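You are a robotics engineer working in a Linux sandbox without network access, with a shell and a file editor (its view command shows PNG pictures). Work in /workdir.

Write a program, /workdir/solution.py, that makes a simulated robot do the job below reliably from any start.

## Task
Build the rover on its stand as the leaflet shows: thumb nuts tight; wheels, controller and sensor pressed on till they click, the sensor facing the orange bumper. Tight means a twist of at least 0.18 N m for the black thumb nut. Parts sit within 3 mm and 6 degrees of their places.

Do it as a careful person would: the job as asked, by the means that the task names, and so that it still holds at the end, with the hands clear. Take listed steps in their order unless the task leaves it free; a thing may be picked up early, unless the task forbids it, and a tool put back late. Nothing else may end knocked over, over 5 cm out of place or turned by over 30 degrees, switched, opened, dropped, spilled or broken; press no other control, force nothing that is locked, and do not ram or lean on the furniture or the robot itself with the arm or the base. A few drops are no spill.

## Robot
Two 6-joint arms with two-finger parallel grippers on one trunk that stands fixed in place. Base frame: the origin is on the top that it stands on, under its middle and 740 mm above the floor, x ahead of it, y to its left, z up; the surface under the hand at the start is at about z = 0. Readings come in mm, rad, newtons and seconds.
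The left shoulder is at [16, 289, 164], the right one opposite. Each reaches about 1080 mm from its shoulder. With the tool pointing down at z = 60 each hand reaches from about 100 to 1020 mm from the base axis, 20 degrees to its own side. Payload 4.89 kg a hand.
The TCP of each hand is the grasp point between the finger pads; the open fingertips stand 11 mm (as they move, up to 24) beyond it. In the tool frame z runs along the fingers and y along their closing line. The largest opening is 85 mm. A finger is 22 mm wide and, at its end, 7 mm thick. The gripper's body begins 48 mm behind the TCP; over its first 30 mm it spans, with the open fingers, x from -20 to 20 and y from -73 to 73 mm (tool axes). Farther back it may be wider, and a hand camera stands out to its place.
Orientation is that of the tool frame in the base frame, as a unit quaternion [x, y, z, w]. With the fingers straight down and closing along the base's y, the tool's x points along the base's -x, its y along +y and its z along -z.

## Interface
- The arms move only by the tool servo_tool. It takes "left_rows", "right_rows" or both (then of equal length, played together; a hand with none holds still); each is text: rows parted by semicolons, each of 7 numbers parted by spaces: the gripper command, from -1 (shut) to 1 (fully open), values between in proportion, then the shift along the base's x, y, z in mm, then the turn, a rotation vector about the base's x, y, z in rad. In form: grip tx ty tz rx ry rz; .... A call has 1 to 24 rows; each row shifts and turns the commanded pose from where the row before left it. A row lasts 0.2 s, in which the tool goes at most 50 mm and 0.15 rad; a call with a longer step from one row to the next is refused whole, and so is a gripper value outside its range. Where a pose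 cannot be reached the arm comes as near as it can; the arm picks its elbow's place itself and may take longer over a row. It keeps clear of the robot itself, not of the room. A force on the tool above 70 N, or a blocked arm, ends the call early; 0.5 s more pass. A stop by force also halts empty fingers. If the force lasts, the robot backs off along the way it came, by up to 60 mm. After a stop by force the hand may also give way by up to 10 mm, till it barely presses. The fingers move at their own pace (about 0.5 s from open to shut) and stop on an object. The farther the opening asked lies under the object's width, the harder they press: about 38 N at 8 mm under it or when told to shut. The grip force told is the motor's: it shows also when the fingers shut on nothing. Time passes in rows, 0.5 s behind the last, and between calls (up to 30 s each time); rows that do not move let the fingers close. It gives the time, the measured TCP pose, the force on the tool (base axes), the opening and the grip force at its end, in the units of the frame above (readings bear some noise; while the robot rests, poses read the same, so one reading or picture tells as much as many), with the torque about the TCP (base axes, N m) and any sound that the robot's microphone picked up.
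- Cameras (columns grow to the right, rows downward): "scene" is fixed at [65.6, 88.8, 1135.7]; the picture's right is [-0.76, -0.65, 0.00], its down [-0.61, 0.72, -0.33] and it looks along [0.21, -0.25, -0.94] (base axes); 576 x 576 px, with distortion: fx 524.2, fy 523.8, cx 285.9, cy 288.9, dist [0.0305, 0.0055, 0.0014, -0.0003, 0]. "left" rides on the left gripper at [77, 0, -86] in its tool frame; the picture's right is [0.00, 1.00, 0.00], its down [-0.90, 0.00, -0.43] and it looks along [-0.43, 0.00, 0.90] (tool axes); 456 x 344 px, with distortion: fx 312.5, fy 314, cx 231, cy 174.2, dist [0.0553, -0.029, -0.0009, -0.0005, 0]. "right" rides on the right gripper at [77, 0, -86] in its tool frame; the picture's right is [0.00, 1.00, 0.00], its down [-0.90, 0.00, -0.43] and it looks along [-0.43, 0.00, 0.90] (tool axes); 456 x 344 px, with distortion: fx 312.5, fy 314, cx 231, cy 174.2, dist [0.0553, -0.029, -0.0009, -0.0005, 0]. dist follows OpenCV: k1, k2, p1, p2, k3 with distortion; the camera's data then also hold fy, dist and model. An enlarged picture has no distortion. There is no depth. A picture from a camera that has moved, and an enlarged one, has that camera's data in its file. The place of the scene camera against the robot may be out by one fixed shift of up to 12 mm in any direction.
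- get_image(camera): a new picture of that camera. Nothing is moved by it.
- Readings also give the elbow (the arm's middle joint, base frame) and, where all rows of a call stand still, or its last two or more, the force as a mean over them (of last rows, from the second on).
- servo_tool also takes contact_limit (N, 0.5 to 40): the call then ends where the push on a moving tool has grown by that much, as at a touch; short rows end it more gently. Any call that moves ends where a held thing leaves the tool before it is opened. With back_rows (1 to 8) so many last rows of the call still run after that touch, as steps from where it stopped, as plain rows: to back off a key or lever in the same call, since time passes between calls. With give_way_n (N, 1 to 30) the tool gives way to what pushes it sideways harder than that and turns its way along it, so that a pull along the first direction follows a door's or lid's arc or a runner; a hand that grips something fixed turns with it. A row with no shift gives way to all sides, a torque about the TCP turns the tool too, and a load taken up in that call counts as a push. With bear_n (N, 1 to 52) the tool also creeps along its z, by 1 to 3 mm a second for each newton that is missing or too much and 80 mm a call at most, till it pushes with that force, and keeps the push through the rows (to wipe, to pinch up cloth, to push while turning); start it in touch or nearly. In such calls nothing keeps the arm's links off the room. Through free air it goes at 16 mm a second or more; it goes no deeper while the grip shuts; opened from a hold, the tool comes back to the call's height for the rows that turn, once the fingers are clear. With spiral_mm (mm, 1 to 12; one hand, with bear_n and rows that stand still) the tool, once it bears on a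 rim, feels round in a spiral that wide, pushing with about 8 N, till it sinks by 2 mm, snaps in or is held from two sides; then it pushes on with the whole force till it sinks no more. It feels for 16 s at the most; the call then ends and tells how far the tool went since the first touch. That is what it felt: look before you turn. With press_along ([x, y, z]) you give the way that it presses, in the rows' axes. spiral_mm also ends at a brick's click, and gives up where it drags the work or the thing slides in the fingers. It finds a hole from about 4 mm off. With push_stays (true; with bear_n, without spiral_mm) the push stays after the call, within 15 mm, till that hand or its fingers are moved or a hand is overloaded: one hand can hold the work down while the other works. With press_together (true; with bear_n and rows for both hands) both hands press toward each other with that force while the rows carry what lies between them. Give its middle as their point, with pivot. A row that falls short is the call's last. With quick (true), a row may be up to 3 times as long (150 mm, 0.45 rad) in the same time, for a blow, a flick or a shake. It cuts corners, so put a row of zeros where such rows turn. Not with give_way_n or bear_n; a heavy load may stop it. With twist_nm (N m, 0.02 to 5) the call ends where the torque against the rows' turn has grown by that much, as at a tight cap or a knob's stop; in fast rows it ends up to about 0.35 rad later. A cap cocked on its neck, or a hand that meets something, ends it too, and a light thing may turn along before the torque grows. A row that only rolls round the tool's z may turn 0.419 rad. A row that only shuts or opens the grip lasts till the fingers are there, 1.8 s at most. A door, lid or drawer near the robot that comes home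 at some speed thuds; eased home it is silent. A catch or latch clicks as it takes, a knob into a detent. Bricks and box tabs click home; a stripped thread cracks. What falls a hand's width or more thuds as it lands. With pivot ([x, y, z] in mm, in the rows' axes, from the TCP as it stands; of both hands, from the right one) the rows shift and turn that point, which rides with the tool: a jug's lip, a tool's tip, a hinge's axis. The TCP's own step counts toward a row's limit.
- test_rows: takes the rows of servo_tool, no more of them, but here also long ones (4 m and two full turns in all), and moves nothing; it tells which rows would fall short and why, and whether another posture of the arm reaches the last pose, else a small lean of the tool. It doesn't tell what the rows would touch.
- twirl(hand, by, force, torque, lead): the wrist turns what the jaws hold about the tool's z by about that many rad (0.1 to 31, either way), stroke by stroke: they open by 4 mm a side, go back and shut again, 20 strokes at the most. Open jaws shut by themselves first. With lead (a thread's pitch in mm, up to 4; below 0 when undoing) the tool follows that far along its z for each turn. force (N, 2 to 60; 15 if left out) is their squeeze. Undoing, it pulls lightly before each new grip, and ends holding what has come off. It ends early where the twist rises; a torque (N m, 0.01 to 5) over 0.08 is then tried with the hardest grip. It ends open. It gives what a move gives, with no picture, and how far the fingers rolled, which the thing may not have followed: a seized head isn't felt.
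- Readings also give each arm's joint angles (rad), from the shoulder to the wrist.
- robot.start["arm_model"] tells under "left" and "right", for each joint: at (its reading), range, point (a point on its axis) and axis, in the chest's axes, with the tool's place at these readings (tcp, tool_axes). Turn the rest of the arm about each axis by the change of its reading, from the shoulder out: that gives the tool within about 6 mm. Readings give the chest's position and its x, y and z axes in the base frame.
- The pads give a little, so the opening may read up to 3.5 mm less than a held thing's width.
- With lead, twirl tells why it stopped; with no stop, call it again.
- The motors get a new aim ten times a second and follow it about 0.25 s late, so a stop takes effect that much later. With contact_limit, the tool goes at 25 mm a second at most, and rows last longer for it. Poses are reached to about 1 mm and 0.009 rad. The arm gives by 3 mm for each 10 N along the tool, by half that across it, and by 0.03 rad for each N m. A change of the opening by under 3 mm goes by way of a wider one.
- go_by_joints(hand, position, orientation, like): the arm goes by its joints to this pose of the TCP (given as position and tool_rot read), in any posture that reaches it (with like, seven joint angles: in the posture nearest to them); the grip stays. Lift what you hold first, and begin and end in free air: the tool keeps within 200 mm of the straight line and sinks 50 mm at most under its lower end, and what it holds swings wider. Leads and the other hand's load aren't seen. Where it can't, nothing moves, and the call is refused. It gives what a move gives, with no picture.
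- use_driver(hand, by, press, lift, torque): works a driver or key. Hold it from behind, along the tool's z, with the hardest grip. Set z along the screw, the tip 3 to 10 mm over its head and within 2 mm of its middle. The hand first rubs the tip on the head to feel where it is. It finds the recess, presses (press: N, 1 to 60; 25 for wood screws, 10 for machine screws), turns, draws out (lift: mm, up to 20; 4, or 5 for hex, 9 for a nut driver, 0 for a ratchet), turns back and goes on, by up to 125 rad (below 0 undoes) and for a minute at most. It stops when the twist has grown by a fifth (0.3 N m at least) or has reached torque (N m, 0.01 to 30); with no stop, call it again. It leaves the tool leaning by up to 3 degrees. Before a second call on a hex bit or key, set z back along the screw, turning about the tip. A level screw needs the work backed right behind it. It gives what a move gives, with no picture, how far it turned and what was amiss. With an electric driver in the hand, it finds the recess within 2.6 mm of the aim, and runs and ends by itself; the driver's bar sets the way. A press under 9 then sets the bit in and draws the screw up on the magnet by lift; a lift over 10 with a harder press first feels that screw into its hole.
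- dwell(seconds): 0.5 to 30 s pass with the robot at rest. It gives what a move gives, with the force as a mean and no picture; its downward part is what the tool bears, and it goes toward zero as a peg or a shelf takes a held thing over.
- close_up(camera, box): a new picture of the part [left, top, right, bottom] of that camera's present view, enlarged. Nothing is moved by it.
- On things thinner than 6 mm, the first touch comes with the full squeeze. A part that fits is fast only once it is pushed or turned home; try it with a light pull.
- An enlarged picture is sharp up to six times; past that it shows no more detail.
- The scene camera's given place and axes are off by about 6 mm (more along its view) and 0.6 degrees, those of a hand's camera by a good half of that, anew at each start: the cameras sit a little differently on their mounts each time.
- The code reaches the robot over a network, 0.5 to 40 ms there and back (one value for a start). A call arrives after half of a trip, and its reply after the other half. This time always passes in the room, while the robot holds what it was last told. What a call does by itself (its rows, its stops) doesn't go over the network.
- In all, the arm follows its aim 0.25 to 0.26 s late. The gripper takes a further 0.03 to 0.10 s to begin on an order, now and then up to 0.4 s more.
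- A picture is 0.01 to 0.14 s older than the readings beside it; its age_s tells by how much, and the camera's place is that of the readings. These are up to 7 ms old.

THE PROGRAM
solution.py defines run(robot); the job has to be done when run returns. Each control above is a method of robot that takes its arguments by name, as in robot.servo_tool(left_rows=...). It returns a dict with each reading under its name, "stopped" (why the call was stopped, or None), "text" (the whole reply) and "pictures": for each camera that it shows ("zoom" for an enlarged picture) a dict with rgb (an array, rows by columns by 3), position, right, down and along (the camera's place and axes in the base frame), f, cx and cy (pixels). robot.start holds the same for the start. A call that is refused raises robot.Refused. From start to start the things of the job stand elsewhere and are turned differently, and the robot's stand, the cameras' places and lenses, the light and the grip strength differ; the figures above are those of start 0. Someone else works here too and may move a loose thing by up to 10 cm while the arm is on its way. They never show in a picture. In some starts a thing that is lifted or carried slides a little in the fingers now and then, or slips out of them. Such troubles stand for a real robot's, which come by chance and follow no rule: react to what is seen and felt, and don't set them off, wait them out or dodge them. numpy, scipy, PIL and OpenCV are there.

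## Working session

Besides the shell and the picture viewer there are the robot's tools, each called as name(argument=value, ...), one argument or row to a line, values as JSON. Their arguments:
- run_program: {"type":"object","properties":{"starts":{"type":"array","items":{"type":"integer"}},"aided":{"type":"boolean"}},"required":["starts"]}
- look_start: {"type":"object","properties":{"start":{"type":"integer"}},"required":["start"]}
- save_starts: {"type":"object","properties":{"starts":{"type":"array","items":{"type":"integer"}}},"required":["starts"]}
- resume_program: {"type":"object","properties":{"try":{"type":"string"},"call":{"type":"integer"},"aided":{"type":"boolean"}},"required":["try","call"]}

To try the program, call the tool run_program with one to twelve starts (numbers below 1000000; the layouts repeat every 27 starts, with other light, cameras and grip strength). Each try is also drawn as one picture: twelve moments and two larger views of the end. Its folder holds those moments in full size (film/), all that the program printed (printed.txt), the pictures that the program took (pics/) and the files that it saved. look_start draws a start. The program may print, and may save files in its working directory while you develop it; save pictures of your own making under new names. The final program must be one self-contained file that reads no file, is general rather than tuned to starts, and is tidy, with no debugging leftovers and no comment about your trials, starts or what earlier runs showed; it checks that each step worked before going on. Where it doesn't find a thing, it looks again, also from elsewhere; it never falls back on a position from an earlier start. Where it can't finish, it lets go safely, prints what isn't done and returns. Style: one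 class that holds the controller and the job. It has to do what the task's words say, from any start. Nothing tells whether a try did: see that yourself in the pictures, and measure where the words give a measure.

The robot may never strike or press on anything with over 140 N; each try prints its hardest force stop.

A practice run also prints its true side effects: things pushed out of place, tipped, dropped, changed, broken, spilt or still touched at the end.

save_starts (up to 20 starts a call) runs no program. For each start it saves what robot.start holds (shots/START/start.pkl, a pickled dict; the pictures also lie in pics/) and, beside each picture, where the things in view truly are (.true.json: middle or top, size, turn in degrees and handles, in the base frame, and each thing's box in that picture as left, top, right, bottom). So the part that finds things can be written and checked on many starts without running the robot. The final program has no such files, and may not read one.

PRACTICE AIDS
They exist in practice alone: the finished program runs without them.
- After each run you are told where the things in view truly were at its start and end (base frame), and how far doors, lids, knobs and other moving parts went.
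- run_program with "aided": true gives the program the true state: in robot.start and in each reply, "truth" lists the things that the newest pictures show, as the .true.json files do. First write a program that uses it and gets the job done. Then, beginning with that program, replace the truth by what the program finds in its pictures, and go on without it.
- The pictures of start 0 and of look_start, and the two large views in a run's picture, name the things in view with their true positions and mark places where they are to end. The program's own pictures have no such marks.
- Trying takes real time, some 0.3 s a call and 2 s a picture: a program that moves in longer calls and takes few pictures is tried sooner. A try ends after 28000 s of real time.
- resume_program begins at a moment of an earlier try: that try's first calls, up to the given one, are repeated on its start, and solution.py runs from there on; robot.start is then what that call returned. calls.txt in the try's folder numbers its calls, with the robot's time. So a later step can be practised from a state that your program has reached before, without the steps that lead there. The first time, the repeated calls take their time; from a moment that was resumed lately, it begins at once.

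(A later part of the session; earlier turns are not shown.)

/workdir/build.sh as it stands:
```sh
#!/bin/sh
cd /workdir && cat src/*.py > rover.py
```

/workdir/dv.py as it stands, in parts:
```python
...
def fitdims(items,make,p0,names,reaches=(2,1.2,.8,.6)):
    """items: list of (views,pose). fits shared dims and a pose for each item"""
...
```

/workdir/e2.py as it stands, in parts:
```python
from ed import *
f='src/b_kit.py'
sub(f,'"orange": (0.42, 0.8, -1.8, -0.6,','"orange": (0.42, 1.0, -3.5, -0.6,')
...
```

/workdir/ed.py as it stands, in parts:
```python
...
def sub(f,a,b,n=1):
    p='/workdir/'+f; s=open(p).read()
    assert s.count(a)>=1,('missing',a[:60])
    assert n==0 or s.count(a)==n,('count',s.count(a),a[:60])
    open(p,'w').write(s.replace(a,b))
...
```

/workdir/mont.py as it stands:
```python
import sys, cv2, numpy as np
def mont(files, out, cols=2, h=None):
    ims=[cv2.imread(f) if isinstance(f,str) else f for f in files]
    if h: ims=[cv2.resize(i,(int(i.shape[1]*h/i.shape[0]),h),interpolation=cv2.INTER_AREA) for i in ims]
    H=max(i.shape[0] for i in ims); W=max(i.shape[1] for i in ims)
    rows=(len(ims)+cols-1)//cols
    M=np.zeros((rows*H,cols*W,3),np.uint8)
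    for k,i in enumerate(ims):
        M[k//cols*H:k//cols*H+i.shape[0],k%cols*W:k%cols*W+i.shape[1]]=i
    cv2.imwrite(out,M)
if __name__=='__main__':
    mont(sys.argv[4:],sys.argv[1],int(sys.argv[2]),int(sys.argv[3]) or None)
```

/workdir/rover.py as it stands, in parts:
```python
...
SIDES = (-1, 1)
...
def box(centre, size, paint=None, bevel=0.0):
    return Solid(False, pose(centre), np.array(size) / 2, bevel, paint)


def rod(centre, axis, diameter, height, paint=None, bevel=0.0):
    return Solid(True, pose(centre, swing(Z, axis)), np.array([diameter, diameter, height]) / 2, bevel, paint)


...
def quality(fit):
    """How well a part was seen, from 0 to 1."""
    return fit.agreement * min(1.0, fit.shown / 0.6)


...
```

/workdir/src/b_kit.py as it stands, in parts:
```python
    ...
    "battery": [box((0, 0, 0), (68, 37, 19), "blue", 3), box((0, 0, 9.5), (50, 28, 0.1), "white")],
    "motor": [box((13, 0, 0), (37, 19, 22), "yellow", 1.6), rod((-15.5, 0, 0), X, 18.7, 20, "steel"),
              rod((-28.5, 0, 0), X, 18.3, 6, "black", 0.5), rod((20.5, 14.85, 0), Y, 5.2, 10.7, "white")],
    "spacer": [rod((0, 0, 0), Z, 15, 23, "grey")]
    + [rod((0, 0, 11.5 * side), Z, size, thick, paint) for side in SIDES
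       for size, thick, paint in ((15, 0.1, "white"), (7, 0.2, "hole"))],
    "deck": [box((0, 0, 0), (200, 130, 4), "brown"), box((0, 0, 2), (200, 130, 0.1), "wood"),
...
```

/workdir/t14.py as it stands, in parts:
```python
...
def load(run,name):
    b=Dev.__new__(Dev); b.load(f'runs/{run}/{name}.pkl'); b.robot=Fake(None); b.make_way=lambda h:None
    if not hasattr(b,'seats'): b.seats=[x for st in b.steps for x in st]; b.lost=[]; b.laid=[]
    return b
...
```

```bash
cd /workdir && sed -n 300,600p src/e_job.py; cat dev.py; cat solution.py
```

```text
            self.move(hand, shifted(turned(self.aim[hand], twist * (length(twist) > 0.2)), gain * miss))
            self.rest()

    def check_chassis(self, hand):
        """Measures the chassis anew, as it has some play on its stand."""
        view = self.picture(hand)
        if self.held is not None:
            view = view._replace(blockers=view.blockers + placed(SHAPES[self.held.kind], self.held.pose))
        shape = CHASSIS + [solid for part in self.parts if part.seat is not None
                           for solid in placed(SHAPES[part.kind], part.seat.where)]
        self.chassis = self.chassis_by_hand[hand]
        fit = fit_pose([view], shape, self.chassis, (0.3, 0.3, 0.02, 0.01, 0.01, 0.1), (2, 1.2, 0.8))
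        self.trace("chassis", view, shape, fit, self.chassis)
        if fit.agreement > 0.5:
            self.chassis = turned(fit.pose, swing(fit.pose[:3, 2], Z))

    def check_grip(self, plan):
        """Measures how the part sits in the fingers, where it may have slid; tells whether that is sure."""
        kind = plan.part.kind
        view = self.among_things(self.picture(plan.hand, carry(self.aim[plan.hand] @ plan.grip, SKINS[kind]), 8))
        guess, tool_axes = view.tool @ plan.grip, view.tool[:3, :3]
        fit = fit_pose([view], SHAPES[kind], guess, (0.3, 0.4, 0.1, 0.1, 0.3, 0.3), (1.5, 1, 0.8), tool_axes)
        for shift, turn in product((0 * Z, 3 * Z, 4 * X, -4 * X), (0, -7, 7)):
            if fit.agreement > 0.85:
                break
            start = view.tool @ pose(shift + 12 * Z, turn * Y) @ pose(-12 * Z) @ plan.grip
            rival = fit_pose([view], SHAPES[kind], start, (3, 0.4, 3, 0.2, 6, 0.3), (4, 2.5, 1.5, 1, 0.8), tool_axes)
            if rival.agreement > fit.agreement + 0.08 and rival.shown > 0.7 * fit.shown:
                fit = rival
        self.trace("grip", view, kind, fit, guess)
        if fit.agreement < 0.55 or length(turn_between(fit.pose, likeliest([view], kind, fit).pose)) > 45:
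            return False
        plan.part.pose, plan.grip = fit.pose, inverse(view.tool) @ fit.pose
        return True

    def bring(self, plan, target):
        """Carries the held part to a pose; tells whether it got there."""
        hand, end = plan.hand, target @ inverse(plan.grip)
        for _ in range(2):
            route = next((route for route in self.carrying_routes(plan, self.aim[hand], end)
                          if self.reachable(hand, route)), None)
            arrived = route is not None and self.follow(hand, route)
            self.rest()
            if not self.holds(plan):
                return False
            if arrived:
                return True
        return False

    def lay_down(self, plan, target):
        """Sets the held part down on the mat; tells whether the hand is then empty."""
        hand = plan.hand
        if not self.bring(plan, shifted(target, (14 + plan.fall) * Z)):
            return self.held is None
        sure = self.check_grip(plan)
        above = shifted(target, (6 + plan.fall) * Z) @ inverse(plan.grip)
        if self.move(hand, above, 4, contact_limit=6):
            self.move(hand, shifted(above, -7.5 * Z), 2, contact_limit=5)
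        self.release(plan)
        plan.part.pose = target
        self.laid = self.laid[-3:] + [target]
        if not sure:
            self.lose(hand, plan.part, target[:3, 3])
        return True

    def put_back(self, plan):
        """Lays the held part down on the mat, so that it can be gripped anew."""
        kind, hand, now = plan.part.kind, plan.hand, self.aim[plan.hand] @ plan.grip
        up = max(STABLE_UPS[kind], key=lambda axis: axis @ now[2, :3])
        upright = turned(now, swing(now[:3, :3] @ up, Z))
        upright[:3, 3] = resting(kind, up)[:3, 3]
        targets = [(shifted(turned(upright, yaw * Z), spot), cost + abs(yaw) / 90)
                   for spot, cost in self.free_spots(plan.part) for yaw in range(-90, 91, 45)]
        targets.sort(key=lambda each: each[1] + self.strain(hand, each[0] @ inverse(plan.grip)))
        if not any(self.lay_down(plan, target) for target, _ in targets[:8]):
            self.let_go(hand)
            self.lose(hand, plan.part, self.aim[hand][:3, 3])

    def let_go(self, hand):
        """Lowers what the hand holds till it touches something, and opens the fingers."""
        self.move(hand, shifted(self.aim[hand], -self.aim[hand][2, 3] * Z), 5, contact_limit=5)
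        self.set_fingers(hand, min(self.reading[f"{hand}_opening"] + 8, OPEN))
        self.held = None
        self.withdraw(hand, 70)

    # ------------------------------------------------------------ mounting parts

    def mount(self, plan, seat):
        """Takes the held part to its seat and fastens it there; tells whether it then sits right."""
        hand = plan.hand
        if seat.kind == "nut" and not plan.begun:
            plan.target = turned(plan.target, (100 - self.roll(hand, plan.target @ plan.hold)) * Z)
        where = inverse(self.chassis) @ plan.target
        if not plan.begun and not self.bring(plan, shifted(plan.target, -(seat.entry + 10) * plan.way)):
            self.failed_grips.append((hand, plan.part.pose @ plan.hold))
            return False
        for attempt in range(3):
            if attempt or not plan.begun:
                if not self.check_grip(plan):
                    break
                self.check_chassis(hand)
                plan.target = self.chassis @ where
                ready = shifted(plan.target, -(seat.entry + 2.5) * plan.way) @ inverse(plan.grip)
                self.move(hand, ready, 4)
                self.rest()
                self.settle(hand, ready, plan.way, 0.45)
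            if not self.holds(plan):
                return False
            if seat.kind == "nut":
                if plan.begun or self.start_nut(plan, seat, attempt > 0):
                    return self.finish(plan, seat, self.screw_on(plan, seat))
            elif self.click_on(plan) if seat.kind in CLICK_FORCES else self.fit_in(plan, 3, 12):
                return self.finish(plan, seat, True)
            if not self.holds(plan):
                return False
            self.ease(plan)
            if not self.advance(plan, self.gap(plan) - seat.entry - 10, 2, contact_limit=4):
                return self.holds(plan) and self.finish(plan, seat, self.gap(plan) < 2.5)
        return False

    def gap(self, plan):
        """How far the held part still is from its target."""
        return (plan.target @ inverse(plan.grip) - self.read_pose(plan.hand))[:3, 3] @ plan.way

    def push(self, plan):
        """The force with which the hand presses along the plan's way."""
        return -np.dot(self.reading[f"{plan.hand}_force"], plan.way)

    def advance(self, plan, by, step, **options):
        return self.move(plan.hand, shifted(self.aim[plan.hand], by * plan.way), step, **options)

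    def ease(self, plan):
        """Takes the push off the part."""
        if self.push(plan) > 2.5:
            self.advance(plan, (1 - self.push(plan)) / ARM_STIFFNESS, 2)

    def feel_in(self, plan, force):
        """Lets the held part feel round for its way in."""
        self.follow(plan.hand, [self.aim[plan.hand]], bear_n=force, spiral_mm=4, press_along=list(plan.way))
        self.lose_track(plan.hand)
        self.trace_state(plan, "spiral")

    def fit_in(self, plan, beyond, force):
        """Moves the held part into its seat, feeling for the way if it lands on a rim."""
        for _ in range(2):
            if self.gap(plan) > 2.5 - beyond and not self.dropped(plan):
                if self.advance(plan, self.gap(plan) + beyond, force / 4, contact_limit=force) or self.gap(plan) < 2.5:
                    break
        self.trace_state(plan, "in")
        if self.gap(plan) > 2.5 and not self.dropped(plan):
            self.feel_in(plan, max(force, 8))
        return self.gap(plan) < 2.5 and not self.dropped(plan)

    def click_on(self, plan):
        """Presses the held part on, a little harder each time, till it is heard to click."""
        self.sounds = []
        self.fit_in(plan, 0, 6)
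        for _ in range(14):
            if any("snap" in sound or "click" in sound for sound in self.sounds):
                return True
            if self.dropped(plan) or abs(self.gap(plan)) > 4 or self.push(plan) > CLICK_FORCES[plan.part.kind]:
                break
            self.advance(plan, 0.8, 1)
            self.trace_state(plan, "push")
        return False

    def start_nut(self, plan, seat, feel):
        """Sets the held thumb nut on its stud and gives it half a turn; tells whether it stays in line."""
        hand, stud = plan.hand, plan.target[:3, 3]
        self.advance(plan, self.gap(plan) - seat.entry, 1.5, contact_limit=8)
        self.trace_state(plan, "touch")
        self.follow(hand, [self.aim[hand]], bear_n=5)
        if feel:
            self.feel_in(plan, 8)
            stud = carry(self.true_pose(hand), plan.grip[:3, 3])
        self.trace_state(plan, "bear")
        turns = [pose(stud, 8.4 * row * plan.way) @ pose(-stud) @ self.aim[hand] for row in range(1, 25)]
        self.follow(hand, turns, bear_n=5, twist_nm=0.15)
        self.lose_track(hand)
        miss = carry(self.true_pose(hand), plan.grip[:3, 3]) - plan.target[:3, 3]
        self.trace_state(plan, "started %s" % miss)
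        return length(np.cross(miss, plan.way)) < 2.5 and not self.dropped(plan)

    def screw_on(self, plan, seat):
        """Turns a started thumb nut till it is tight; tells whether it was then far enough down."""
        hand, gap = plan.hand, np.clip(self.gap(plan), 0, seat.entry)
        self.set_fingers(hand, plan.release)
        square = turned(self.true_pose(hand), swing(self.aim[hand][:3, 2], plan.way))
        square[:3, 3] = (plan.target @ plan.hold)[:3, 3] - gap * plan.way
        self.move(hand, square, 3)
        self.settle(hand, square, plan.way, 0.5)
        for twist in (NUT_TWISTS[0],) * 3 + (NUT_TWISTS[1],):
            self.take(self.robot.twirl(hand=hand, by=31, lead=THREAD_PITCH, torque=twist))
            self.lose_track(hand)
            gap -= THREAD_PITCH * self.reading["fingers rolled"] / (2 * np.pi)
            self.trace_state(plan, "twirl %s" % self.reading["fingers rolled"])
            if self.reading["stopped"]:
                return "torque asked" in self.reading["stopped"] and gap < 2
        return False

    def finish(self, plan, seat, fast):
        """Lets go of a part and checks by eye that it sits in its place."""
        hand, part = plan.hand, plan.part
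        self.ease(plan)
        self.release(plan)
        self.set_fingers(hand, OPEN)
        where = self.chassis @ seat.where
        view = self.among_things(self.picture(hand, carry(where, SKINS[seat.kind])), part)
        fit = fit_pose([view], SHAPES[seat.kind], where, (1, 1, 0.5, 1, 1, 1))
        self.trace("seat", view, seat.kind, fit, where)
        if not fast or fit.agreement < 0.66 or length(fit.pose[:3, 3] - where[:3, 3]) > 2.5:
            self.lose(hand, part, where[:3, 3])
            part = next((each for each in self.loose(seat.kind) if self.begun(each, seat)), None)
            if not fast or part is None or self.begun(part, seat)[0] > 2:
                return False
        part.seat, part.quality, seat.part = seat, MOUNTED, part
        return True

    def fill(self, seat):
        """Gets a part into the seat, turning it over or clearing others away if need be; tells whether that worked."""
        for _ in range(16):
            if not self.loose(seat.kind) and not self.search(seat.kind):
                return False
            self.find_lost()
            parts = ([part for part in self.loose(seat.kind) if self.begun(part, seat)]
                     or self.in_the_way(seat) or self.loose(seat.kind))
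            plan = self.plan_mounting(seat, [part for part in parts if part.kind == seat.kind])
            if plan:
                if self.pick(plan) and self.mount(plan, seat):
                    return True
            else:
                plan = self.plan_clearing(parts)
                if plan is None:
                    return False
                if self.pick(plan):
                    self.lay_down(plan, plan.target)
            if self.held is not None:
                self.put_back(plan)
        return False

    # ------------------------------------------------------------ the job

    def build(self):
        """Does the leaflet's steps in their order, as far as they work."""
        if not self.survey():
            print("The chassis could not be found and measured.")
            return
        for seat in self.seats:
            if not self.fill(seat):
                return

    def run(self):
        """Builds the rover, takes the hands clear and reports what is left undone."""
        try:
            self.build()
        except Exception as error:
            print(f"The work was stopped by {error!r}.")
        try:
            for hand in sorted(set(HANDS) - self.parked):
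                if self.held is not None:
                    self.let_go(hand)
                self.park(hand)
        except self.robot.Refused as refusal:
            print(f"The hands could not be taken clear: {refusal}")
        undone = [seat.name for seat in self.seats if seat.part is None]
        print(f"Not done: {', '.join(undone)}." if undone else "The rover is built.")

    def trace(self, *a):
        pass

    trace_locate = trace_state = trace


def run(robot):
    RoverBuilder(robot).run()
from dv import *
from rover import *
import time, os
class Dev(RoverBuilder):
    count=0
    def log(s,*a): print('[%.0f]'%s.reading['time_s'],*a,flush=True)
    def snap(s,view,items,text):
        s.count+=1; cv2.imwrite('o%03d.jpg'%s.count,overlay(view,items,1,'%d %s'%(s.count,text))); return s.count
    def trace(s,tag,view,kind,fit,guess):
        n=s.snap(view,[(SHAPES[kind] if isinstance(kind,str) else kind,fit.pose)],tag)
        A=view.tool[:3,:3] if tag=='grip' else np.eye(3)
        s.log(' ',tag,'o%d'%n,'a%.2f s%.2f'%(fit.agreement,fit.shown),(fit.pose[:3,3]-guess[:3,3])@A,turn_between(guess,fit.pose)@A)
    def trace_miss(s,goal,tool): pass
    def trace_locate(s,views,kind,fit):
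        n=[s.snap(v,[(SHAPES[kind],fit.pose)],'locate') for v in views]; s.log('  locate',kind,'o%d'%n[0],show(fit.pose),'up',fit.pose[2,:3],'a%.2f s%.2f %d'%fit[1:])
        pickle.dump((views,kind,fit),open('loc%d.pkl'%n[0],'wb'))
    def search(s,kind,near=None):
        s.log('SEARCH',kind,near)
        if s.reading['time_s']>3600: raise RuntimeError('too long')
        return super().search(kind,near)
    def fill(s,seat):
        r=super().fill(seat); s.log('DONE' if r else 'FAILED',seat.name); return r
    def weigh(s,hand,kind,point,floor):
        r=super().weigh(hand,kind,point,floor); s.log('  weigh',kind,point.round(),round(floor),'%.2f'%r[0]); return r
    def add_part(s,kind,fit):
        if fit.pose is not None: s.log('  found',kind,fit.pose[:3,3].round(1),round(quality(fit),2))
        super().add_part(kind,fit)
    def calibrate(s,h):
        r=super().calibrate(h); s.log('cal',h,r,show(s.correction[h]),show(s.chassis)); return r
    def first_reachable(s,plans):
        p=super().first_reachable(plans)
        if p:
            a,b=p.part.pose@p.hold,p.target@p.hold
            s.log('PLAN',p.part.kind,p.hand,'cost %.1f'%p.cost,'from',p.part.pose[:3,3].round(),'lean %.0f %.0f roll %.0f %.0f'%(angle(a[:3,2],-Z),angle(b[:3,2],-Z),s.roll(p.hand,a),s.roll(p.hand,b)),'tcp',p.hold[:3,3].round(1),'w',p.width,p.opening,p.release)
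        return p
    def trace_state(s,plan,tag): s.state(plan.hand,'%s gap %.1f'%(tag,s.gap(plan)))
    def state(s,h,tag=''):
        r=s.reading; s.log('  ',tag,carry(inverse(s.chassis),r[h+'_position']).round(1),'F',r[h+'_force'],'T',r[h+'_torque'],'o',r[h+'_opening'],r[h+'_gripper_force'])
    DROP=0.0
    def bring(s,plan,target):
        s.drop=plan if s.rng.random()<s.DROP else None
        r=super().bring(plan,target); s.drop=None; return r
    def follow(s,hand,poses,**o):
        plan=getattr(s,'drop',None)
        if plan is not None and len(poses)>8:
            s.drop=None; k=int(s.rng.integers(2,len(poses)-2)); ok=super().follow(hand,poses[:k])
            if not ok: return False
            s.opening[hand]=min(plan.width+12,OPEN); s.log('FORCED DROP',plan.part.kind,carry(s.aim[hand],plan.grip[:3,3]).round())
            super().follow(hand,poses[k:k+2]); return False
        return super().follow(hand,poses,**o)
    def save(s,name):
        d={k:v for k,v in s.__dict__.items() if k not in('robot','drop')}; d['reading']={k:v for k,v in s.reading.items() if k not in('pictures','truth')}
        pickle.dump(d,open(name+'.pkl','wb')); s.log('SAVED',name,'call',s.robot.n)
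    def load(s,f):
        s.__dict__.update(pickle.load(open(f,'rb')))
    def __init__(s,robot,state=None):
        s.robot=Counted(robot); s.rng=np.random.default_rng(int(abs(np.sum(robot.start['left_position']+robot.start['left_force']))*100))
        if state: s.load(state)
        else: RoverBuilder.__init__(s,s.robot)
class Counted:
    def __init__(s,r): s.r=r; s.n=0; s.start=r.start; s.Refused=r.Refused
    def __getattr__(s,k):
        f=getattr(s.r,k)
        def g(**a):
            s.n+=1; r=f(**a)
            if k=='test_rows' and 'fall short' in r['text']: print('   test:',[l for l in r['text'].split('\n') if 'fall short' in l][0][:200])
            elif r.get('stopped') and not ('as much as was asked' in r['stopped'] and a.get('contact_limit') not in(8,4)): print('   #%d stop:'%s.n,r['stopped'][:110])
            if k=='servo_tool' and 'short' in r['text']: print('   #%d SHORT:'%s.n,[l for l in r['text'].split('\n') if 'short' in l][0][:200])
            snd=[l for l in r.get('text','').split('\n') if any(w in l.lower() for w in('sound','heard','click','thud'))]
            if snd: print('   #%d'%s.n,snd)
            return r
        return g
class Dev2(Dev):
    def start_nut(s,plan,seat,feel):
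        if not feel and s.rng.random()<0.35:
            off=s.rng.uniform(1.8,3.2)*heading(s.rng.uniform(0,360)); s.log('FORCED OFFSET',off)
            s.move(plan.hand,shifted(s.aim[plan.hand],off))
        return super().start_nut(plan,seat,feel)
    def screw_on(s,plan,seat):
        r=super().screw_on(plan,seat)
        if r: s.__dict__.setdefault('tight',[]).append((plan.hand,plan.target@plan.hold))
        return r
    def retest(s):
        for hand,tool in s.tight[:2]:
            s.make_way(hand); s.travel(hand,backed(tool,70)); s.set_fingers(hand,40); s.move(hand,tool,6,contact_limit=8); s.settle(hand,tool,-Z,.5)
            s.take(s.robot.twirl(hand=hand,by=3,lead=1.0,torque=0.19)); s.lose_track(hand); s.log('RETEST',s.reading['fingers rolled'],s.reading['stopped'])
            s.withdraw(hand,70); s.true_pose(hand)
import sys
sys.path.insert(0,'/workdir')
from dev import *
def run(robot):
    b=Dev2(robot); b.DROP=0.12
    try:
        ok=b.survey(); b.save('survey')
        for k,seat in enumerate(b.seats):
            if not b.fill(seat): b.save('fail'); return
            if k in(8,9,13,17): b.save('seat%d'%k)
            if k==13: b.retest()
    except Exception:
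        import traceback; traceback.print_exc(file=sys.stdout); b.save('fail')
    finally:
        for h in HANDS: b.park(h)
        print('cpu',time.process_time()); print('\n'*3000)
```

```bash
cd /workdir && sed -n 278,300p src/d_ctrl.py; cat dv.py ed.py t14.py t17.py t19.py t23.py t24.py t26.py; cat st.sh lg.sh; ls runs | tail -30; ls /tmp/*.pkl
```

```text
        shot = self.robot.close_up(camera=hand, box=[int(value) for value in frame])["pictures"]["zoom"]
        camera = np.eye(4)
        camera[:3, :3] = Rotation.from_matrix(np.array([shot["right"], shot["down"], shot["along"]]).T).as_matrix()
        camera[:3, 3] = shot["position"]
        tool = camera @ inverse(CAMERA_MOUNT)
        if hand in self.adrift:
            self.aim[hand] = tool
            self.adrift.discard(hand)
        rgb = np.asarray(shot["rgb"], np.float32)
        red, green, blue = rgb.reshape(-1, 3).T
        mat = (green > 1.04 * red) & (green < 1.6 * red) & (green > 1.06 * blue) & (green > 40)
        if points is None and (mat.mean() > 0.25 or not self.mat_colours[hand]):
            self.mat_colours[hand].append(np.median(rgb.reshape(-1, 3)[mat], 0) if mat.any() else MAT_COLOUR)
        rgb = rgb * (MAT_COLOUR / np.median(self.mat_colours[hand], 0)).astype(np.float32)
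        blockers = placed(fingers(self.reading[f"{hand}_opening"]), tool)
        return View(hand, rgb, camera @ self.correction[hand], shot["f"], shot["cx"] - 0.5, shot["cy"] - 0.5,
                    tool, blockers)

    def true_pose(self, hand):
        """The tool's pose as the camera's data give it, which is finer than the reading."""
        return self.picture(hand, carry(self.aim[hand], [(-9, -9, 20), (9, 9, 20)])).tool

    def among_things(self, view, without=None):
from rover import *
import rover, pickle
from mont import mont
np.set_printoptions(precision=2,suppress=True,linewidth=200)
def mk(p,fix=np.eye(4)):
    R=Rotation.from_matrix(np.array([p['right'],p['down'],p['along']]).T).as_matrix()
    M=np.eye(4); M[:3,:3]=R; M[:3,3]=p['position']
    return View(p['hand'],p['rgb'].astype(np.float32),M@fix,p['f'],p['cx']-.5,p['cy']-.5,None,[])
def overlay(v,items,scale=1.5,text=''):
    im=cv2.resize(np.clip(v.rgb[:,:,::-1],0,255).astype(np.uint8),None,fx=scale,fy=scale,interpolation=cv2.INTER_CUBIC)
    im=(255*(im/255.)**0.7).astype(np.uint8)
    for shape,M in items:
        eye=v.camera[:3,3]; P,N,c=visible_outline(shape,carry(inverse(M),eye),length(eye-M[:3,3])/v.f*7,placed(v.blockers,inverse(M))); P=P[c]
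        for u in project(v,carry(M,P)):
            if abs(u).max()<2000: cv2.circle(im,tuple(np.round(((u+.5)*scale-.5)*8).astype(int).tolist()),6,(255,0,255),-1,cv2.LINE_AA,3)
    cv2.putText(im,text,(3,14),0,0.5,(0,255,255),1)
    return im
def show(M): return np.r_[M[:3,3],turn_between(np.eye(4),M)].round(2)
def gain(v):
    w=v.rgb; m=(w[...,1]>1.08*w[...,0])&(w[...,1]>1.1*w[...,2]); return (MAT_COLOUR/np.median(w[m],0)).astype(np.float32)
def truth(st):
    import json,glob
    seen={}
    for f in sorted(glob.glob(f'/workdir/shots/{st}/pics/*.true.json')):
        for t in json.load(open(f))['things']: seen[(t['name'],tuple(t['centre']))]=t
    return list(seen.values())
import json
from PIL import Image
def loadview(path,state,hand=None):
    j=json.load(open(path+'.json')); j['rgb']=np.array(Image.open(path+'.png').convert('RGB'))
    hand=hand or j.get('camera') or j.get('of'); j['hand']=hand
    v=mk(j,state['correction'][hand]); return v._replace(rgb=v.rgb*(MAT_COLOUR/np.median(state['mat_colours'][hand],0)).astype(np.float32),tool=mk(j).camera@inverse(CAMERA_MOUNT))
def fitdims(items,make,p0,names,reaches=(2,1.2,.8,.6)):
    """items: list of (views,pose). fits shared dims and a pose for each item"""
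    p=np.array(p0,float); poses=[M for _,M in items]
    for reach in reaches:
        sh=make(p)
        poses=[fit_pose(vs,sh,M,(1,1,.5,1,1,1),(reach,reach)).pose for (vs,_),M in zip(items,poses)]
        data=[]
        for (vs,_),M in zip(items,poses):
            for v in vs:
                loc,pl,off,_,_=find_edges(v,sh,M,reach)
                d=np.array([abs(distance(s._replace(half=s.half-s.bevel),loc)-s.bevel) for s in sh]); own=d.argmin(0)
                data.append((M,loc,pl,off,own))
        def res(q):
            s2=make(q); out=[]
            for M,loc,pl,off,own in data:
                L=loc.copy()
                for k,(a,b) in enumerate(zip(sh,s2)):
                    m=own==k
                    if m.any(): L[m]=carry(b.frame,carry(inverse(a.frame),loc[m])/a.half*b.half)
                out.append((carry(M,L)*pl).sum(1)-off)
            return np.r_[np.concatenate(out),0.05*(q-p0)]
        p=least_squares(res,p,loss='cauchy',f_scale=reach/4).x
    print(dict(zip(names,p.round(2)))); return p,poses
import re
def sub(f,a,b,n=1):
    p='/workdir/'+f; s=open(p).read()
    assert s.count(a)>=1,('missing',a[:60])
    assert n==0 or s.count(a)==n,('count',s.count(a),a[:60])
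    open(p,'w').write(s.replace(a,b))
def func(f,name,new):
    """replace a top-level function or method by name"""
    p='/workdir/'+f; s=open(p).read()
    m=re.search(r'^( *)def %s\(.*?(?=^\s*\n(?:\1(?:def |@|# ---|class )| {0,%d}\S)|\Z)'%(name,0),s,re.S|re.M); assert m,name
    open(p,'w').write(s[:m.start()]+new.strip('\n')+'\n'*bool(new.strip())+s[m.end():])
from dev import *
import time
class Fake:
    class Refused(Exception): pass
    def __init__(s,st): s.start=st
    def test_rows(s,**k): return {'text':''}
def load(run,name):
    b=Dev.__new__(Dev); b.load(f'runs/{run}/{name}.pkl'); b.robot=Fake(None); b.make_way=lambda h:None
    if not hasattr(b,'seats'): b.seats=[x for st in b.steps for x in st]; b.lost=[]; b.laid=[]
    return b
if __name__=='__main__':
    b=load('021_start11','step0')
    m=min(b.loose('motor'),key=lambda p:length(p.pose[:3,3]-(257,120,11))); 
    views,kind,old=pickle.load(open('runs/021_start11/loc6.pkl','rb')); m.pose=levelled('motor',old.pose)
    t=time.time(); print(b.plan_mounting(b.seats[4],[m])); print(time.time()-t); b.plan_clearing([m]); print(time.time()-t)
    b=load('021_start0','step3')
    for kind,seat in (('nut',10),('wheel',14),('spacer',5),('sensor',19),('controller',18),('battery',0),('motor',1)):
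      if not b.loose(kind):
        for s in b.seats:
            if s.kind==kind: s.part.seat=None; s.part.pose=shifted(resting(kind,Z),(0,900,0)); s.part=None
      for up in STABLE_UPS[kind]:
        p=b.loose(kind)[0]; keep=p.pose; p.pose=shifted(resting(kind,up,40),(400,-300,0)); t=time.time(); print(kind,up)
        if not b.plan_mounting(b.seats[seat],[p]):
            pl=b.plan_clearing([p]); print('    ->',pl.target[2,:3] if pl else None)
        print('   %.1fs'%(time.time()-t)); p.pose=keep
      if kind=='controller': b=load('021_start0','survey')
from t14 import *
import json
for run,k in (('022_start31',15),('022_start35',19)):
    b=load(run,'fail'); seat=b.seats[k]; print(run,seat.name,show(b.chassis))
    parts=b.loose('sensor')
    print(' clearing',b.plan_clearing(parts) is not None)
    for p in parts:
        holds=[h for h in grasps(p.kind) if -(p.pose@h.tool)[2,2]>0.45]
        picks=np.array([p.pose@h.tool for h in holds])
        st=np.array([b.strain(h,picks) for h in HANDS]).min(0)
        cr=np.array([b.crowding(t,h.width,b.solids(without=p),(14,6))[0] for t,h in zip(picks,holds)])
        print('  holds',len(holds),'strain ok',np.isfinite(st).sum(),'crowd ok',np.isfinite(cr).sum(),'both',np.isfinite(st+cr).sum(), np.sort(st+cr)[:5].round(1))
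for n in range(14):
    st=pickle.load(open(f'shots/{n}/start.pkl','rb'))
    T=json.load(open(f'shots/{n}/pics/000_scene.true.json'))
    if n==0: print(type(T), str(T)[:600])
# regression of locate over all saved examinations
from t14 import *
import glob,sys,multiprocessing as mp
def one(f):
    views,kind,old=pickle.load(open(f,'rb'))
    if not isinstance(old,Fit): old=Fit(*old)
    rng=np.random.default_rng(1)
    p=old.pose[:3,3]+(6,-6,0)
    if 'start38/loc' in f and f.split('loc')[1][:2] in('24','27','39','42','45'): p=np.array((329,16,55.))
    fits=[x for x in locate(views,kind,p) if carry(x.pose,SKINS[kind])[:,2].min()>-2.5 and x.shown>0.15]
    if not fits: return f,kind,old,None
    return f,kind,old,likeliest(views,kind,fits[0])
if __name__=='__main__':
    B=pickle.load(open('/tmp/base.pkl','rb')); fs=[r[0] for r in B if max(quality(r[2]),quality(r[3]) if r[3] else 0)>0.6 and '021_start8' not in r[0]]
    with mp.Pool(os.cpu_count()) as P: R=P.map(one,fs,1)
    pickle.dump(R,open(sys.argv[1],'wb'))
    good=sum(r[3] is not None and quality(r[3])>=SURE for r in R); print(len(R),'sure',good,'old sure',sum(quality(r[2])>=SURE for r in R))
    B={r[0]:r for r in B}
    for f,kind,old,new in R:
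        b=B[f][3]; qb=quality(b) if b else 0; qn=quality(new) if new else 0
        ax=2 if KINDS[kind].round else slice(0,3)
        moved=b is not None and new is not None and (length((b.pose-new.pose)[:3,3])>2 or (kind not in('spacer',) and abs(b.pose[2,ax]-new.pose[2,ax]).max()>.3))
        if (abs(qb-qn)>0.08 or moved) and max(qb,qn)>0.65: print(f[5:],kind,'%.2f -> %.2f'%(qb,qn),b and (b.pose[:3,3].round(),b.pose[2,:3].round(1),b.support),new and (new.pose[:3,3].round(),new.pose[2,:3].round(1),new.support))
from t14 import *
import sys
for f in sys.argv[1:]:
    views,kind,old=pickle.load(open(f'runs/{f}.pkl','rb')); t=time.time()
    views=[v._replace(blockers=v.blockers+[x for s in v.blockers if s.paint=='blue' for x in placed(SHAPES['battery'][1:],s.frame)]) for v in views]
    p=np.array((329,16,55.)) if 'start38' in f else old.pose[:3,3]+(6,-6,0)
    x=likeliest(views,kind,locate(views,kind,p)[0]); print(f,x.pose[:3,3].round(1),'up',x.pose[2,:3].round(2),'a%.2f s%.2f %d'%x[1:],'%.1fs'%(time.time()-t))
# random resting places near the chassis: is there a grip?
from t14 import *
import sys
rng=np.random.default_rng(0)
for name,kinds in (('survey',['battery','motor','spacer']),('seat9',['nut']),('seat13',['wheel']),('seat17',['controller','sensor'])):
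    b=load('022_start30',name); b.log=lambda *a:None
    loose=[p for p in b.parts if p.seat is None]; fixed=[p for p in b.parts if p.seat is not None]
    for kind in kinds:
        p=[q for q in loose if q.kind==kind][0]; b.parts=fixed+[p]; res=[]; t=time.time()
        seat=next(s for s in b.seats if s.kind==kind and s.part is None)
        while len(res)<int(sys.argv[1]):
            up=STABLE_UPS[kind][rng.integers(len(STABLE_UPS[kind]))]
            xy=rng.uniform(-1,1,3)*(150,125,0); p.pose=shifted(resting(kind,up,rng.uniform(0,360)),carry(b.chassis,xy)*(1,1,0))
            if (abs(xy[:2])<(95,60)).all() or distance_to(carry(p.pose,SKINS[kind]),b.solids(without=p))<0.3: continue
            if b.plan_regrasp(p): res.append('g')
            elif hasattr(b,'plan_shove') and b.plan_shove(p): res.append('s')
            else: res.append('-'); print('    none',kind,xy.round(),up)
        print(kind,''.join(res),'%.0fs'%(time.time()-t),flush=True)
import glob,re,numpy as np
n=0
for f in sorted(glob.glob('runs/02[0123]*/printed.txt')):
    L=[l for l in open(f) if l.strip()]; kind=''; first=False
    for i,l in enumerate(L):
        if 'PLAN' in l: kind=l.split()[2]; lean=re.search(r'lean (\d+ \d+)',l).group(1); first=True
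        m=re.search(r'grip (o\d+) a([\d.]+) s([\d.]+) \[(.*?)\] \[(.*?)\]',l)
        if m and first:
            first=False; n+=1; d=np.array(m.group(4).split(),float); r=np.array(m.group(5).split(),float)
            if np.linalg.norm(d)>1.6 or abs(r).max()>1.5 or float(m.group(2))<.72:
                nxt=next((re.search(r'(in|touch) gap [-\d.]+|PLAN|SEARCH',x).group(0) for x in L[i+1:] if re.search(r'(in|touch) gap|PLAN|SEARCH',x)),'')
                print(f[5:16],kind,lean,m.group(1),m.group(2),m.group(3),d.round(1),round(r[1],1),nxt)
print(n)
#!/bin/sh
# st.sh batch : one line for each start
for d in runs/$1_start*; do f=$d/printed.txt; n=$(grep -c '\] DONE' $f); echo "$(basename $d) done=$n t=$(grep '^\[' $f | tail -1 | cut -d']' -f1 | tr -d '[') search=$(grep -c SEARCH $f) forced=$(grep -c FORCED $f) left=$(grep -c 'left the tool' $f) hard=$(grep -c 'passed its limit\|blocked' $f) short=$(grep -c SHORT $f) $(grep 'FAILED\|Error' $f | grep -v 'r=super' | cut -c1-80 | tr '\n' ' ')"; done
#!/bin/sh
# lg.sh run [from-regex]
grep -v '^$' runs/$1/printed.txt | grep -v 'chassis o\|sight o\|rivals\|spokes\|found \|   test:\|  weigh' | cut -c1-${W:-140} | awk -v pat="${2:-.}" '$0~pat{p=1} p'
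021_start0
021_start11
021_start2
021_start3
021_start6
021_start8
022_start27
022_start28
022_start29
022_start30
022_start31
022_start32
022_start33
022_start34
022_start35
022_start36
022_start38
022_start40
023_start54
023_start56
023_start57
023_start58
023_start59
023_start60
023_start61
023_start62
023_start64
023_start65
023_start66
023_start67
/tmp/base.pkl
/tmp/new.pkl
/tmp/tones.pkl
```

```bash
cd /workdir && cat > t27.py <<'E'
from t14 import *
R=pickle.load(open('/tmp/new.pkl','rb'))
def items(kind,n):
    out=[]
    for f,k,old,fit in R:
        if k==kind and fit is not None and quality(fit)>0.8 and len(out)<n: out.append((pickle.load(open(f,'rb'))[0],fit.pose))
    return out
sp=items('spacer',9); print(len(sp))
def mk_s(p): return [rod((0,0,0),Z,p[0],p[1],'grey')]+[rod((0,0,p[1]/2*s),Z,size,t,pt) for s in SIDES for size,t,pt in((p[0],.1,'white'),(p[2],.2,'hole'))]
fitdims(sp,mk_s,(15,23,7),'d h hole'.split())
mo=items('motor',16); print(len(mo))
def mk_m(p): return [box((13,0,0),(p[0],p[1],p[2]),'yellow',1.6),rod((p[3],0,0),X,p[4],p[5],'steel'),rod((p[6],0,0),X,p[7],p[8],'black',.5),rod((p[9],p[10],0),Y,p[11],p[12],'white')]
fitdims(mo,mk_m,(37,19,22,-15.5,18.7,20,-28.5,18.3,6,20.5,14.85,5.2,10.7),'gl gw gh cx cd cl bx bd bl sx sy sd sl'.split())
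E
python3 t27.py; python3 t26.py | tail -60
```

```text
5
{'d': np.float64(14.93), 'h': np.float64(22.63), 'hole': np.float64(6.58)}
16
{'gl': np.float64(36.75), 'gw': np.float64(18.76), 'gh': np.float64(21.8), 'cx': np.float64(-16.0), 'cd': np.float64(18.7), 'cl': np.float64(19.36), 'bx': np.float64(-29.1), 'bd': np.float64(18.07), 'bl': np.float64(4.6), 'sx': np.float64(20.52), 'sy': np.float64(14.46), 'sd': np.float64(5.15), 'sl': np.float64(10.43)}
022_start30 spacer 30 30 o36 0.99 0.93 [-2.2 -0.3  2.7] -2.0 in gap -2.5
022_start31 motor 0 0 o18 0.87 0.58 [1.  0.4 0.8] 4.9 in gap 1.1
022_start32 motor 0 0 o20 0.88 0.57 [-1.3 -0.3  3.1] 2.4 in gap -2.2
022_start32 spacer 0 0 o40 0.87 0.69 [-1.4 -0.3  2.1] -0.7 in gap -1.7
022_start33 motor 0 0 o24 0.90 1.00 [-0.7 -0.   2.3] -0.9 PLAN
022_start33 motor 0 0 o30 0.90 0.55 [-2.3  0.   2.6] -4.9 in gap 1.7
022_start33 motor 0 0 o34 0.92 0.65 [-1.8  0.2  3.2] 2.2 in gap -2.6
022_start33 spacer 0 0 o42 0.93 0.71 [-1.7  0.   2.9] -0.6 in gap -1.6
022_start33 spacer 0 0 o50 0.90 0.73 [-2.2  0.   3.3] 0.1 in gap -1.9
022_start33 nut 30 30 o74 0.86 0.90 [-1.2  0.   0.6] -1.6 PLAN
022_start33 wheel 15 15 o86 0.93 0.64 [-0.6  0.1  1.8] 0.0 in gap 0.1
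022_start33 wheel 30 61 o115 0.99 0.97 [-1.1  0.1  2.4] -0.1 PLAN
022_start34 spacer 0 0 o38 0.95 0.89 [-0.9 -0.3  2.4] -0.9 in gap -1.2
022_start34 spacer 1 0 o46 0.92 0.76 [-1.5 -0.1  2.1] -0.2 in gap 30.0
022_start34 spacer 0 0 o54 0.92 0.81 [-2.1 -0.3  2.7] -0.5 in gap -2.1
022_start34 wheel 33 33 o92 0.94 0.96 [-0.5 -0.2  1. ] 2.8 in gap 1.6
022_start35 motor 23 45 o22 0.98 0.94 [ 0.  -0.1  0.3] 3.1 PLAN
022_start35 motor 20 20 o28 0.87 0.55 [-2.6 -0.   1.9] -4.6 in gap -0.9
022_start35 spacer 0 0 o52 0.89 0.59 [-1.9 -0.   2.2] 1.0 PLAN
022_start36 spacer 0 0 o37 0.85 0.69 [ 1.4 -0.2 -0.8] 2.5 in gap 1.0
022_start36 spacer 30 30 o41 0.92 0.79 [-2.  -0.2  2.7] -1.2 in gap 31.5
022_start38 motor 0 0 o18 0.92 0.48 [ 0.1 -0.1  2.4] 3.3 in gap -1.7
022_start40 battery 0 0 o6 0.98 0.94 [-1.  -0.4  1.2] -0.2 in gap -0.6
022_start40 motor 0 0 o18 0.94 0.63 [-1.4  0.3  2.6] 2.1 in gap -2.5
022_start40 motor 15 15 o26 0.86 0.46 [ 1.3 -0.2 -1.6] -1.2 in gap 1.7
022_start40 spacer 0 0 o34 0.91 0.79 [-1.1 -0.4  2.3] -0.8 in gap -1.9
022_start40 sensor 0 0 o88 0.93 0.86 [-0.8 -0.4  3.8] -1.7 in gap 0.4
023_start54 battery 0 0 o2 0.94 0.84 [-0.2  0.4  2. ] -0.6 in gap 0.3
023_start54 motor 20 20 o26 0.90 0.44 [-1.  -0.4  3.6] 1.8 in gap -2.5
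023_start54 motor 30 60 o34 0.98 0.91 [-1.3  0.3  4.3] -1.1 PLAN
023_start54 motor 30 60 o36 0.83 0.93 [-0.8 -0.6  5. ] -9.1 PLAN
023_start54 motor 0 0 o38 0.87 0.55 [-1.  -0.4  3.2] 2.9 in gap -2.1
023_start54 motor 0 0 o54 0.87 0.50 [ 3.2  0.4 -3.4] -2.5 in gap 4.6
023_start54 spacer 0 0 o62 0.92 0.85 [-1.  -0.4  2.8] -0.7 in gap -1.1
023_start56 motor 0 0 o18 0.89 0.62 [-1.3  0.4  3.8] 2.4 in gap -2.6
023_start56 motor 0 0 o30 0.87 0.59 [-1.9 -0.1  1.2] -5.1 in gap 0.5
023_start56 spacer 0 0 o34 0.92 0.69 [-0.7  0.   2.2] -0.8 in gap -1.4
023_start56 spacer 0 0 o38 0.93 0.77 [-1.3  0.1  2.4] -0.2 in gap -2.0
023_start56 spacer 0 0 o46 0.88 0.79 [-1.7  0.5  2.8] -0.5 in gap -2.1
023_start56 spacer 30 60 o50 0.88 0.66 [-1.6  0.2  3.3] -0.6 in gap 0.1
023_start57 motor 30 60 o24 0.83 0.93 [-1.   0.4  1.6] 0.9 PLAN
023_start58 spacer 0 0 o26 0.94 0.86 [-0.7  0.5  1.7] -1.1 in gap -0.7
023_start59 motor 0 0 o18 0.90 0.62 [-0.1  0.4  1.3] 3.0 in gap -1.2
023_start59 motor 0 0 o26 0.91 0.51 [-2.4  0.1  2. ] -4.8 in gap -2.3
023_start59 spacer 0 0 o34 0.86 0.86 [-0.6  0.4  2.4] -0.5 in gap -1.1
023_start59 deck 0 0 o46 0.84 0.61 [ 0.2 -0.1  7.2] -0.1 in gap -0.4
023_start60 motor 0 0 o46 0.88 0.46 [ 1.4 -0.2 -5. ] -3.4 in gap 4.0
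023_start61 motor 0 0 o32 0.91 0.68 [-1.   0.2  3. ] 1.9 in gap -2.2
023_start61 spacer 0 0 o44 0.90 0.72 [-1.2  0.1  2. ] -0.8 in gap -1.2
023_start62 motor 20 20 o17 0.90 0.50 [-1.8 -0.2  1.5] -5.3 in gap -0.5
023_start64 spacer 0 0 o28 0.91 0.75 [-0.6 -0.2  0.7] -2.4 in gap 0.2
023_start65 motor 15 15 o6 0.87 0.55 [-1.6 -0.   3.2] 2.0 in gap -3.3
023_start65 motor 30 30 o18 0.96 0.92 [-1.6 -0.6  1.7] 1.3 PLAN
023_start65 spacer 0 0 o24 0.89 0.81 [-7.6 -0.6 10.9] 12.7 in gap 21.8
023_start65 spacer 0 0 o39 0.93 0.80 [-2.2 -0.6  3.4] 1.4 in gap -2.6
023_start65 spacer 0 0 o47 0.90 0.70 [-2.2 -0.1  3.8] 1.2 in gap -2.2
023_start66 deck 0 0 o44 0.94 0.45 [1.4 0.1 1.7] 2.0 in gap 0.4
023_start67 motor 0 0 o10 0.88 0.54 [-1.4  0.1  3. ] 3.0 in gap -1.5
023_start67 spacer 15 15 o38 0.94 0.69 [-1.7 -0.3 -0.1] -0.1 in gap -0.8
478
```

```bash
cd /workdir && cat > e5.py <<'E'
from ed import *
sub('src/b_kit.py','''    "motor": [box((13, 0, 0), (37, 19, 22), "yellow", 1.6), rod((-15.5, 0, 0), X, 18.7, 20, "steel"),
              rod((-28.5, 0, 0), X, 18.3, 6, "black", 0.5), rod((20.5, 14.85, 0), Y, 5.2, 10.7, "white")],
    "spacer": [rod((0, 0, 0), Z, 15, 23, "grey")]
    + [rod((0, 0, 11.5 * side), Z, size, thick, paint) for side in SIDES
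       for size, thick, paint in ((15, 0.1, "white"), (7, 0.2, "hole"))],''','''    "motor": [box((13, 0, 0), (36.8, 18.8, 21.8), "yellow", 1.6), rod((-15.8, 0, 0), X, 18.7, 20.8, "steel"),
              rod((-28.8, 0, 0), X, 18.1, 5.2, "black", 0.5), rod((20.5, 14.55, 0), Y, 5.2, 10.3, "white")],
    "spacer": [rod((0, 0, 0), Z, 14.9, 22.7, "grey")]
    + [rod((0, 0, 11.35 * side), Z, size, thick, paint) for side in SIDES
       for size, thick, paint in ((14.9, 0.1, "white"), (6.6, 0.2, "hole"))],''')
E
PYTHONPATH=. python3 e5.py && ./build.sh && ./lg.sh 023_start57 | tail -32; python3 - <<'E'
import sys; sys.path.insert(0,'/workdir')
from mont import mont
E
python3 mont.py tmp/m.png 3 344 runs/023_start57/o041.jpg runs/023_start57/o042.jpg runs/023_start57/o043.jpg
```

```text
[262]    in gap 0.5 [-29.1  51.1  29.1] F [-1.0, 1.2, 8.4] T [0.01, 0.13, -0.04] o 18.8 31.2
[267]   seat o20 a0.97 s1.00 [-0.02 -0.43 -0.21] [-0.13  0.05 -0.67]
[267] DONE front right motor
[267] PLAN motor left cost 15.8 from [274.  39.  11.] lean 30 60 roll -27 -56 tcp [ 0.  10.  17.4] w 63 77 71
[289]   grip o22 a0.89 s0.95 [0.08 0.45 0.14] [-0.03  0.01  0.45]
[294] PLAN motor left cost 5.4 from [430. 235.  10.] lean 30 60 roll -102 16 tcp [ 0.  13.9 -8. ] w 63 77 71
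[311]   grip o24 a0.83 s0.93 [-1.02  0.35  1.59] [-0.02  0.87  0.37]
[317] PLAN motor left cost 1.0 from [430. 315.  11.] lean 0 0 roll 118 50 tcp [-17.    0.  -17.7] w 18.7 32.7 26.7
[337]   grip o26 a0.89 s0.51 [-0.29  0.57 -0.01] [ 0.01  0.09 -0.41]
[345]    in gap 0.7 [ 28.1 -50.   29. ] F [-2.0, 1.3, 7.4] T [0.09, -0.08, 0.05] o 18.7 31.2
[349]   seat o28 a0.90 s1.00 [-0.41 -0.08  0.31] [ 0.19 -2.18 -0.13]
[349] DONE rear left motor
[355] PLAN motor right cost 4.4 from [ 356. -143.   11.] lean 20 20 roll 15 -32 tcp [-17.   -7.4  20.4] w 18.7 32.7 22.7
[360] PLAN motor right cost 15.8 from [ 354. -141.   10.] lean 60 30 roll -56 71 tcp [  0.   17.4 -10. ] w 63 77 71
[381]   grip o31 a0.86 s0.96 [0.93 0.13 0.17] [-0.01  0.23  0.44]
[386] PLAN motor right cost 9.2 from [ 545. -255.   10.] lean 0 0 roll -33 55 tcp [-17.   17.7  -0. ] w 18.7 32.7 26.7
[403]   grip o33 a0.88 s0.94 [ 0.49 -0.14  0.13] [-0.    0.15 -0.27]
[408] PLAN motor right cost 5.7 from [ 545. -255.   10.] lean 30 60 roll -44 -67 tcp [ 0.  13.9  8. ] w 63 77 71
[424]   grip o35 a0.90 s0.93 [-0.15  0.08  0.84] [-0.17  1.    0.04]
[429] PLAN motor right cost 1.1 from [ 545. -255.   11.] lean 0 0 roll -4 138 tcp [-17.    0.   17.7] w 18.7 32.7 26.7
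[447] FORCED DROP motor [ 345. -196.   43.]
A motor is not where it should be; looking for it.
[450] SEARCH motor [ 341.51 -186.04   49.93]
[463]   locate motor o37 [ 351.   -198.56    9.98   -0.17   -0.06  -36.87] up [ 0. -0.  1.] a0.85 s1.00 300
[463] PLAN motor right cost 0.7 from [ 351. -199.   11.] lean 0 0 roll -55 -42 tcp [-17.    0.   17.7] w 18.7 32.7 26.7
[485] FORCED DROP motor [337. -91.  97.]
A motor is not where it should be; looking for it.
[488] SEARCH motor [337.45 -46.31  97.35]
[517]   locate motor o41 [318.78 -80.3   60.66 -96.79 -16.17  -7.33] up [ 0.25 -0.96 -0.14] a0.87 s0.99 272
[517] FAILED rear right motor
[517] SAVED fail call 526
cpu 65.630217476
```

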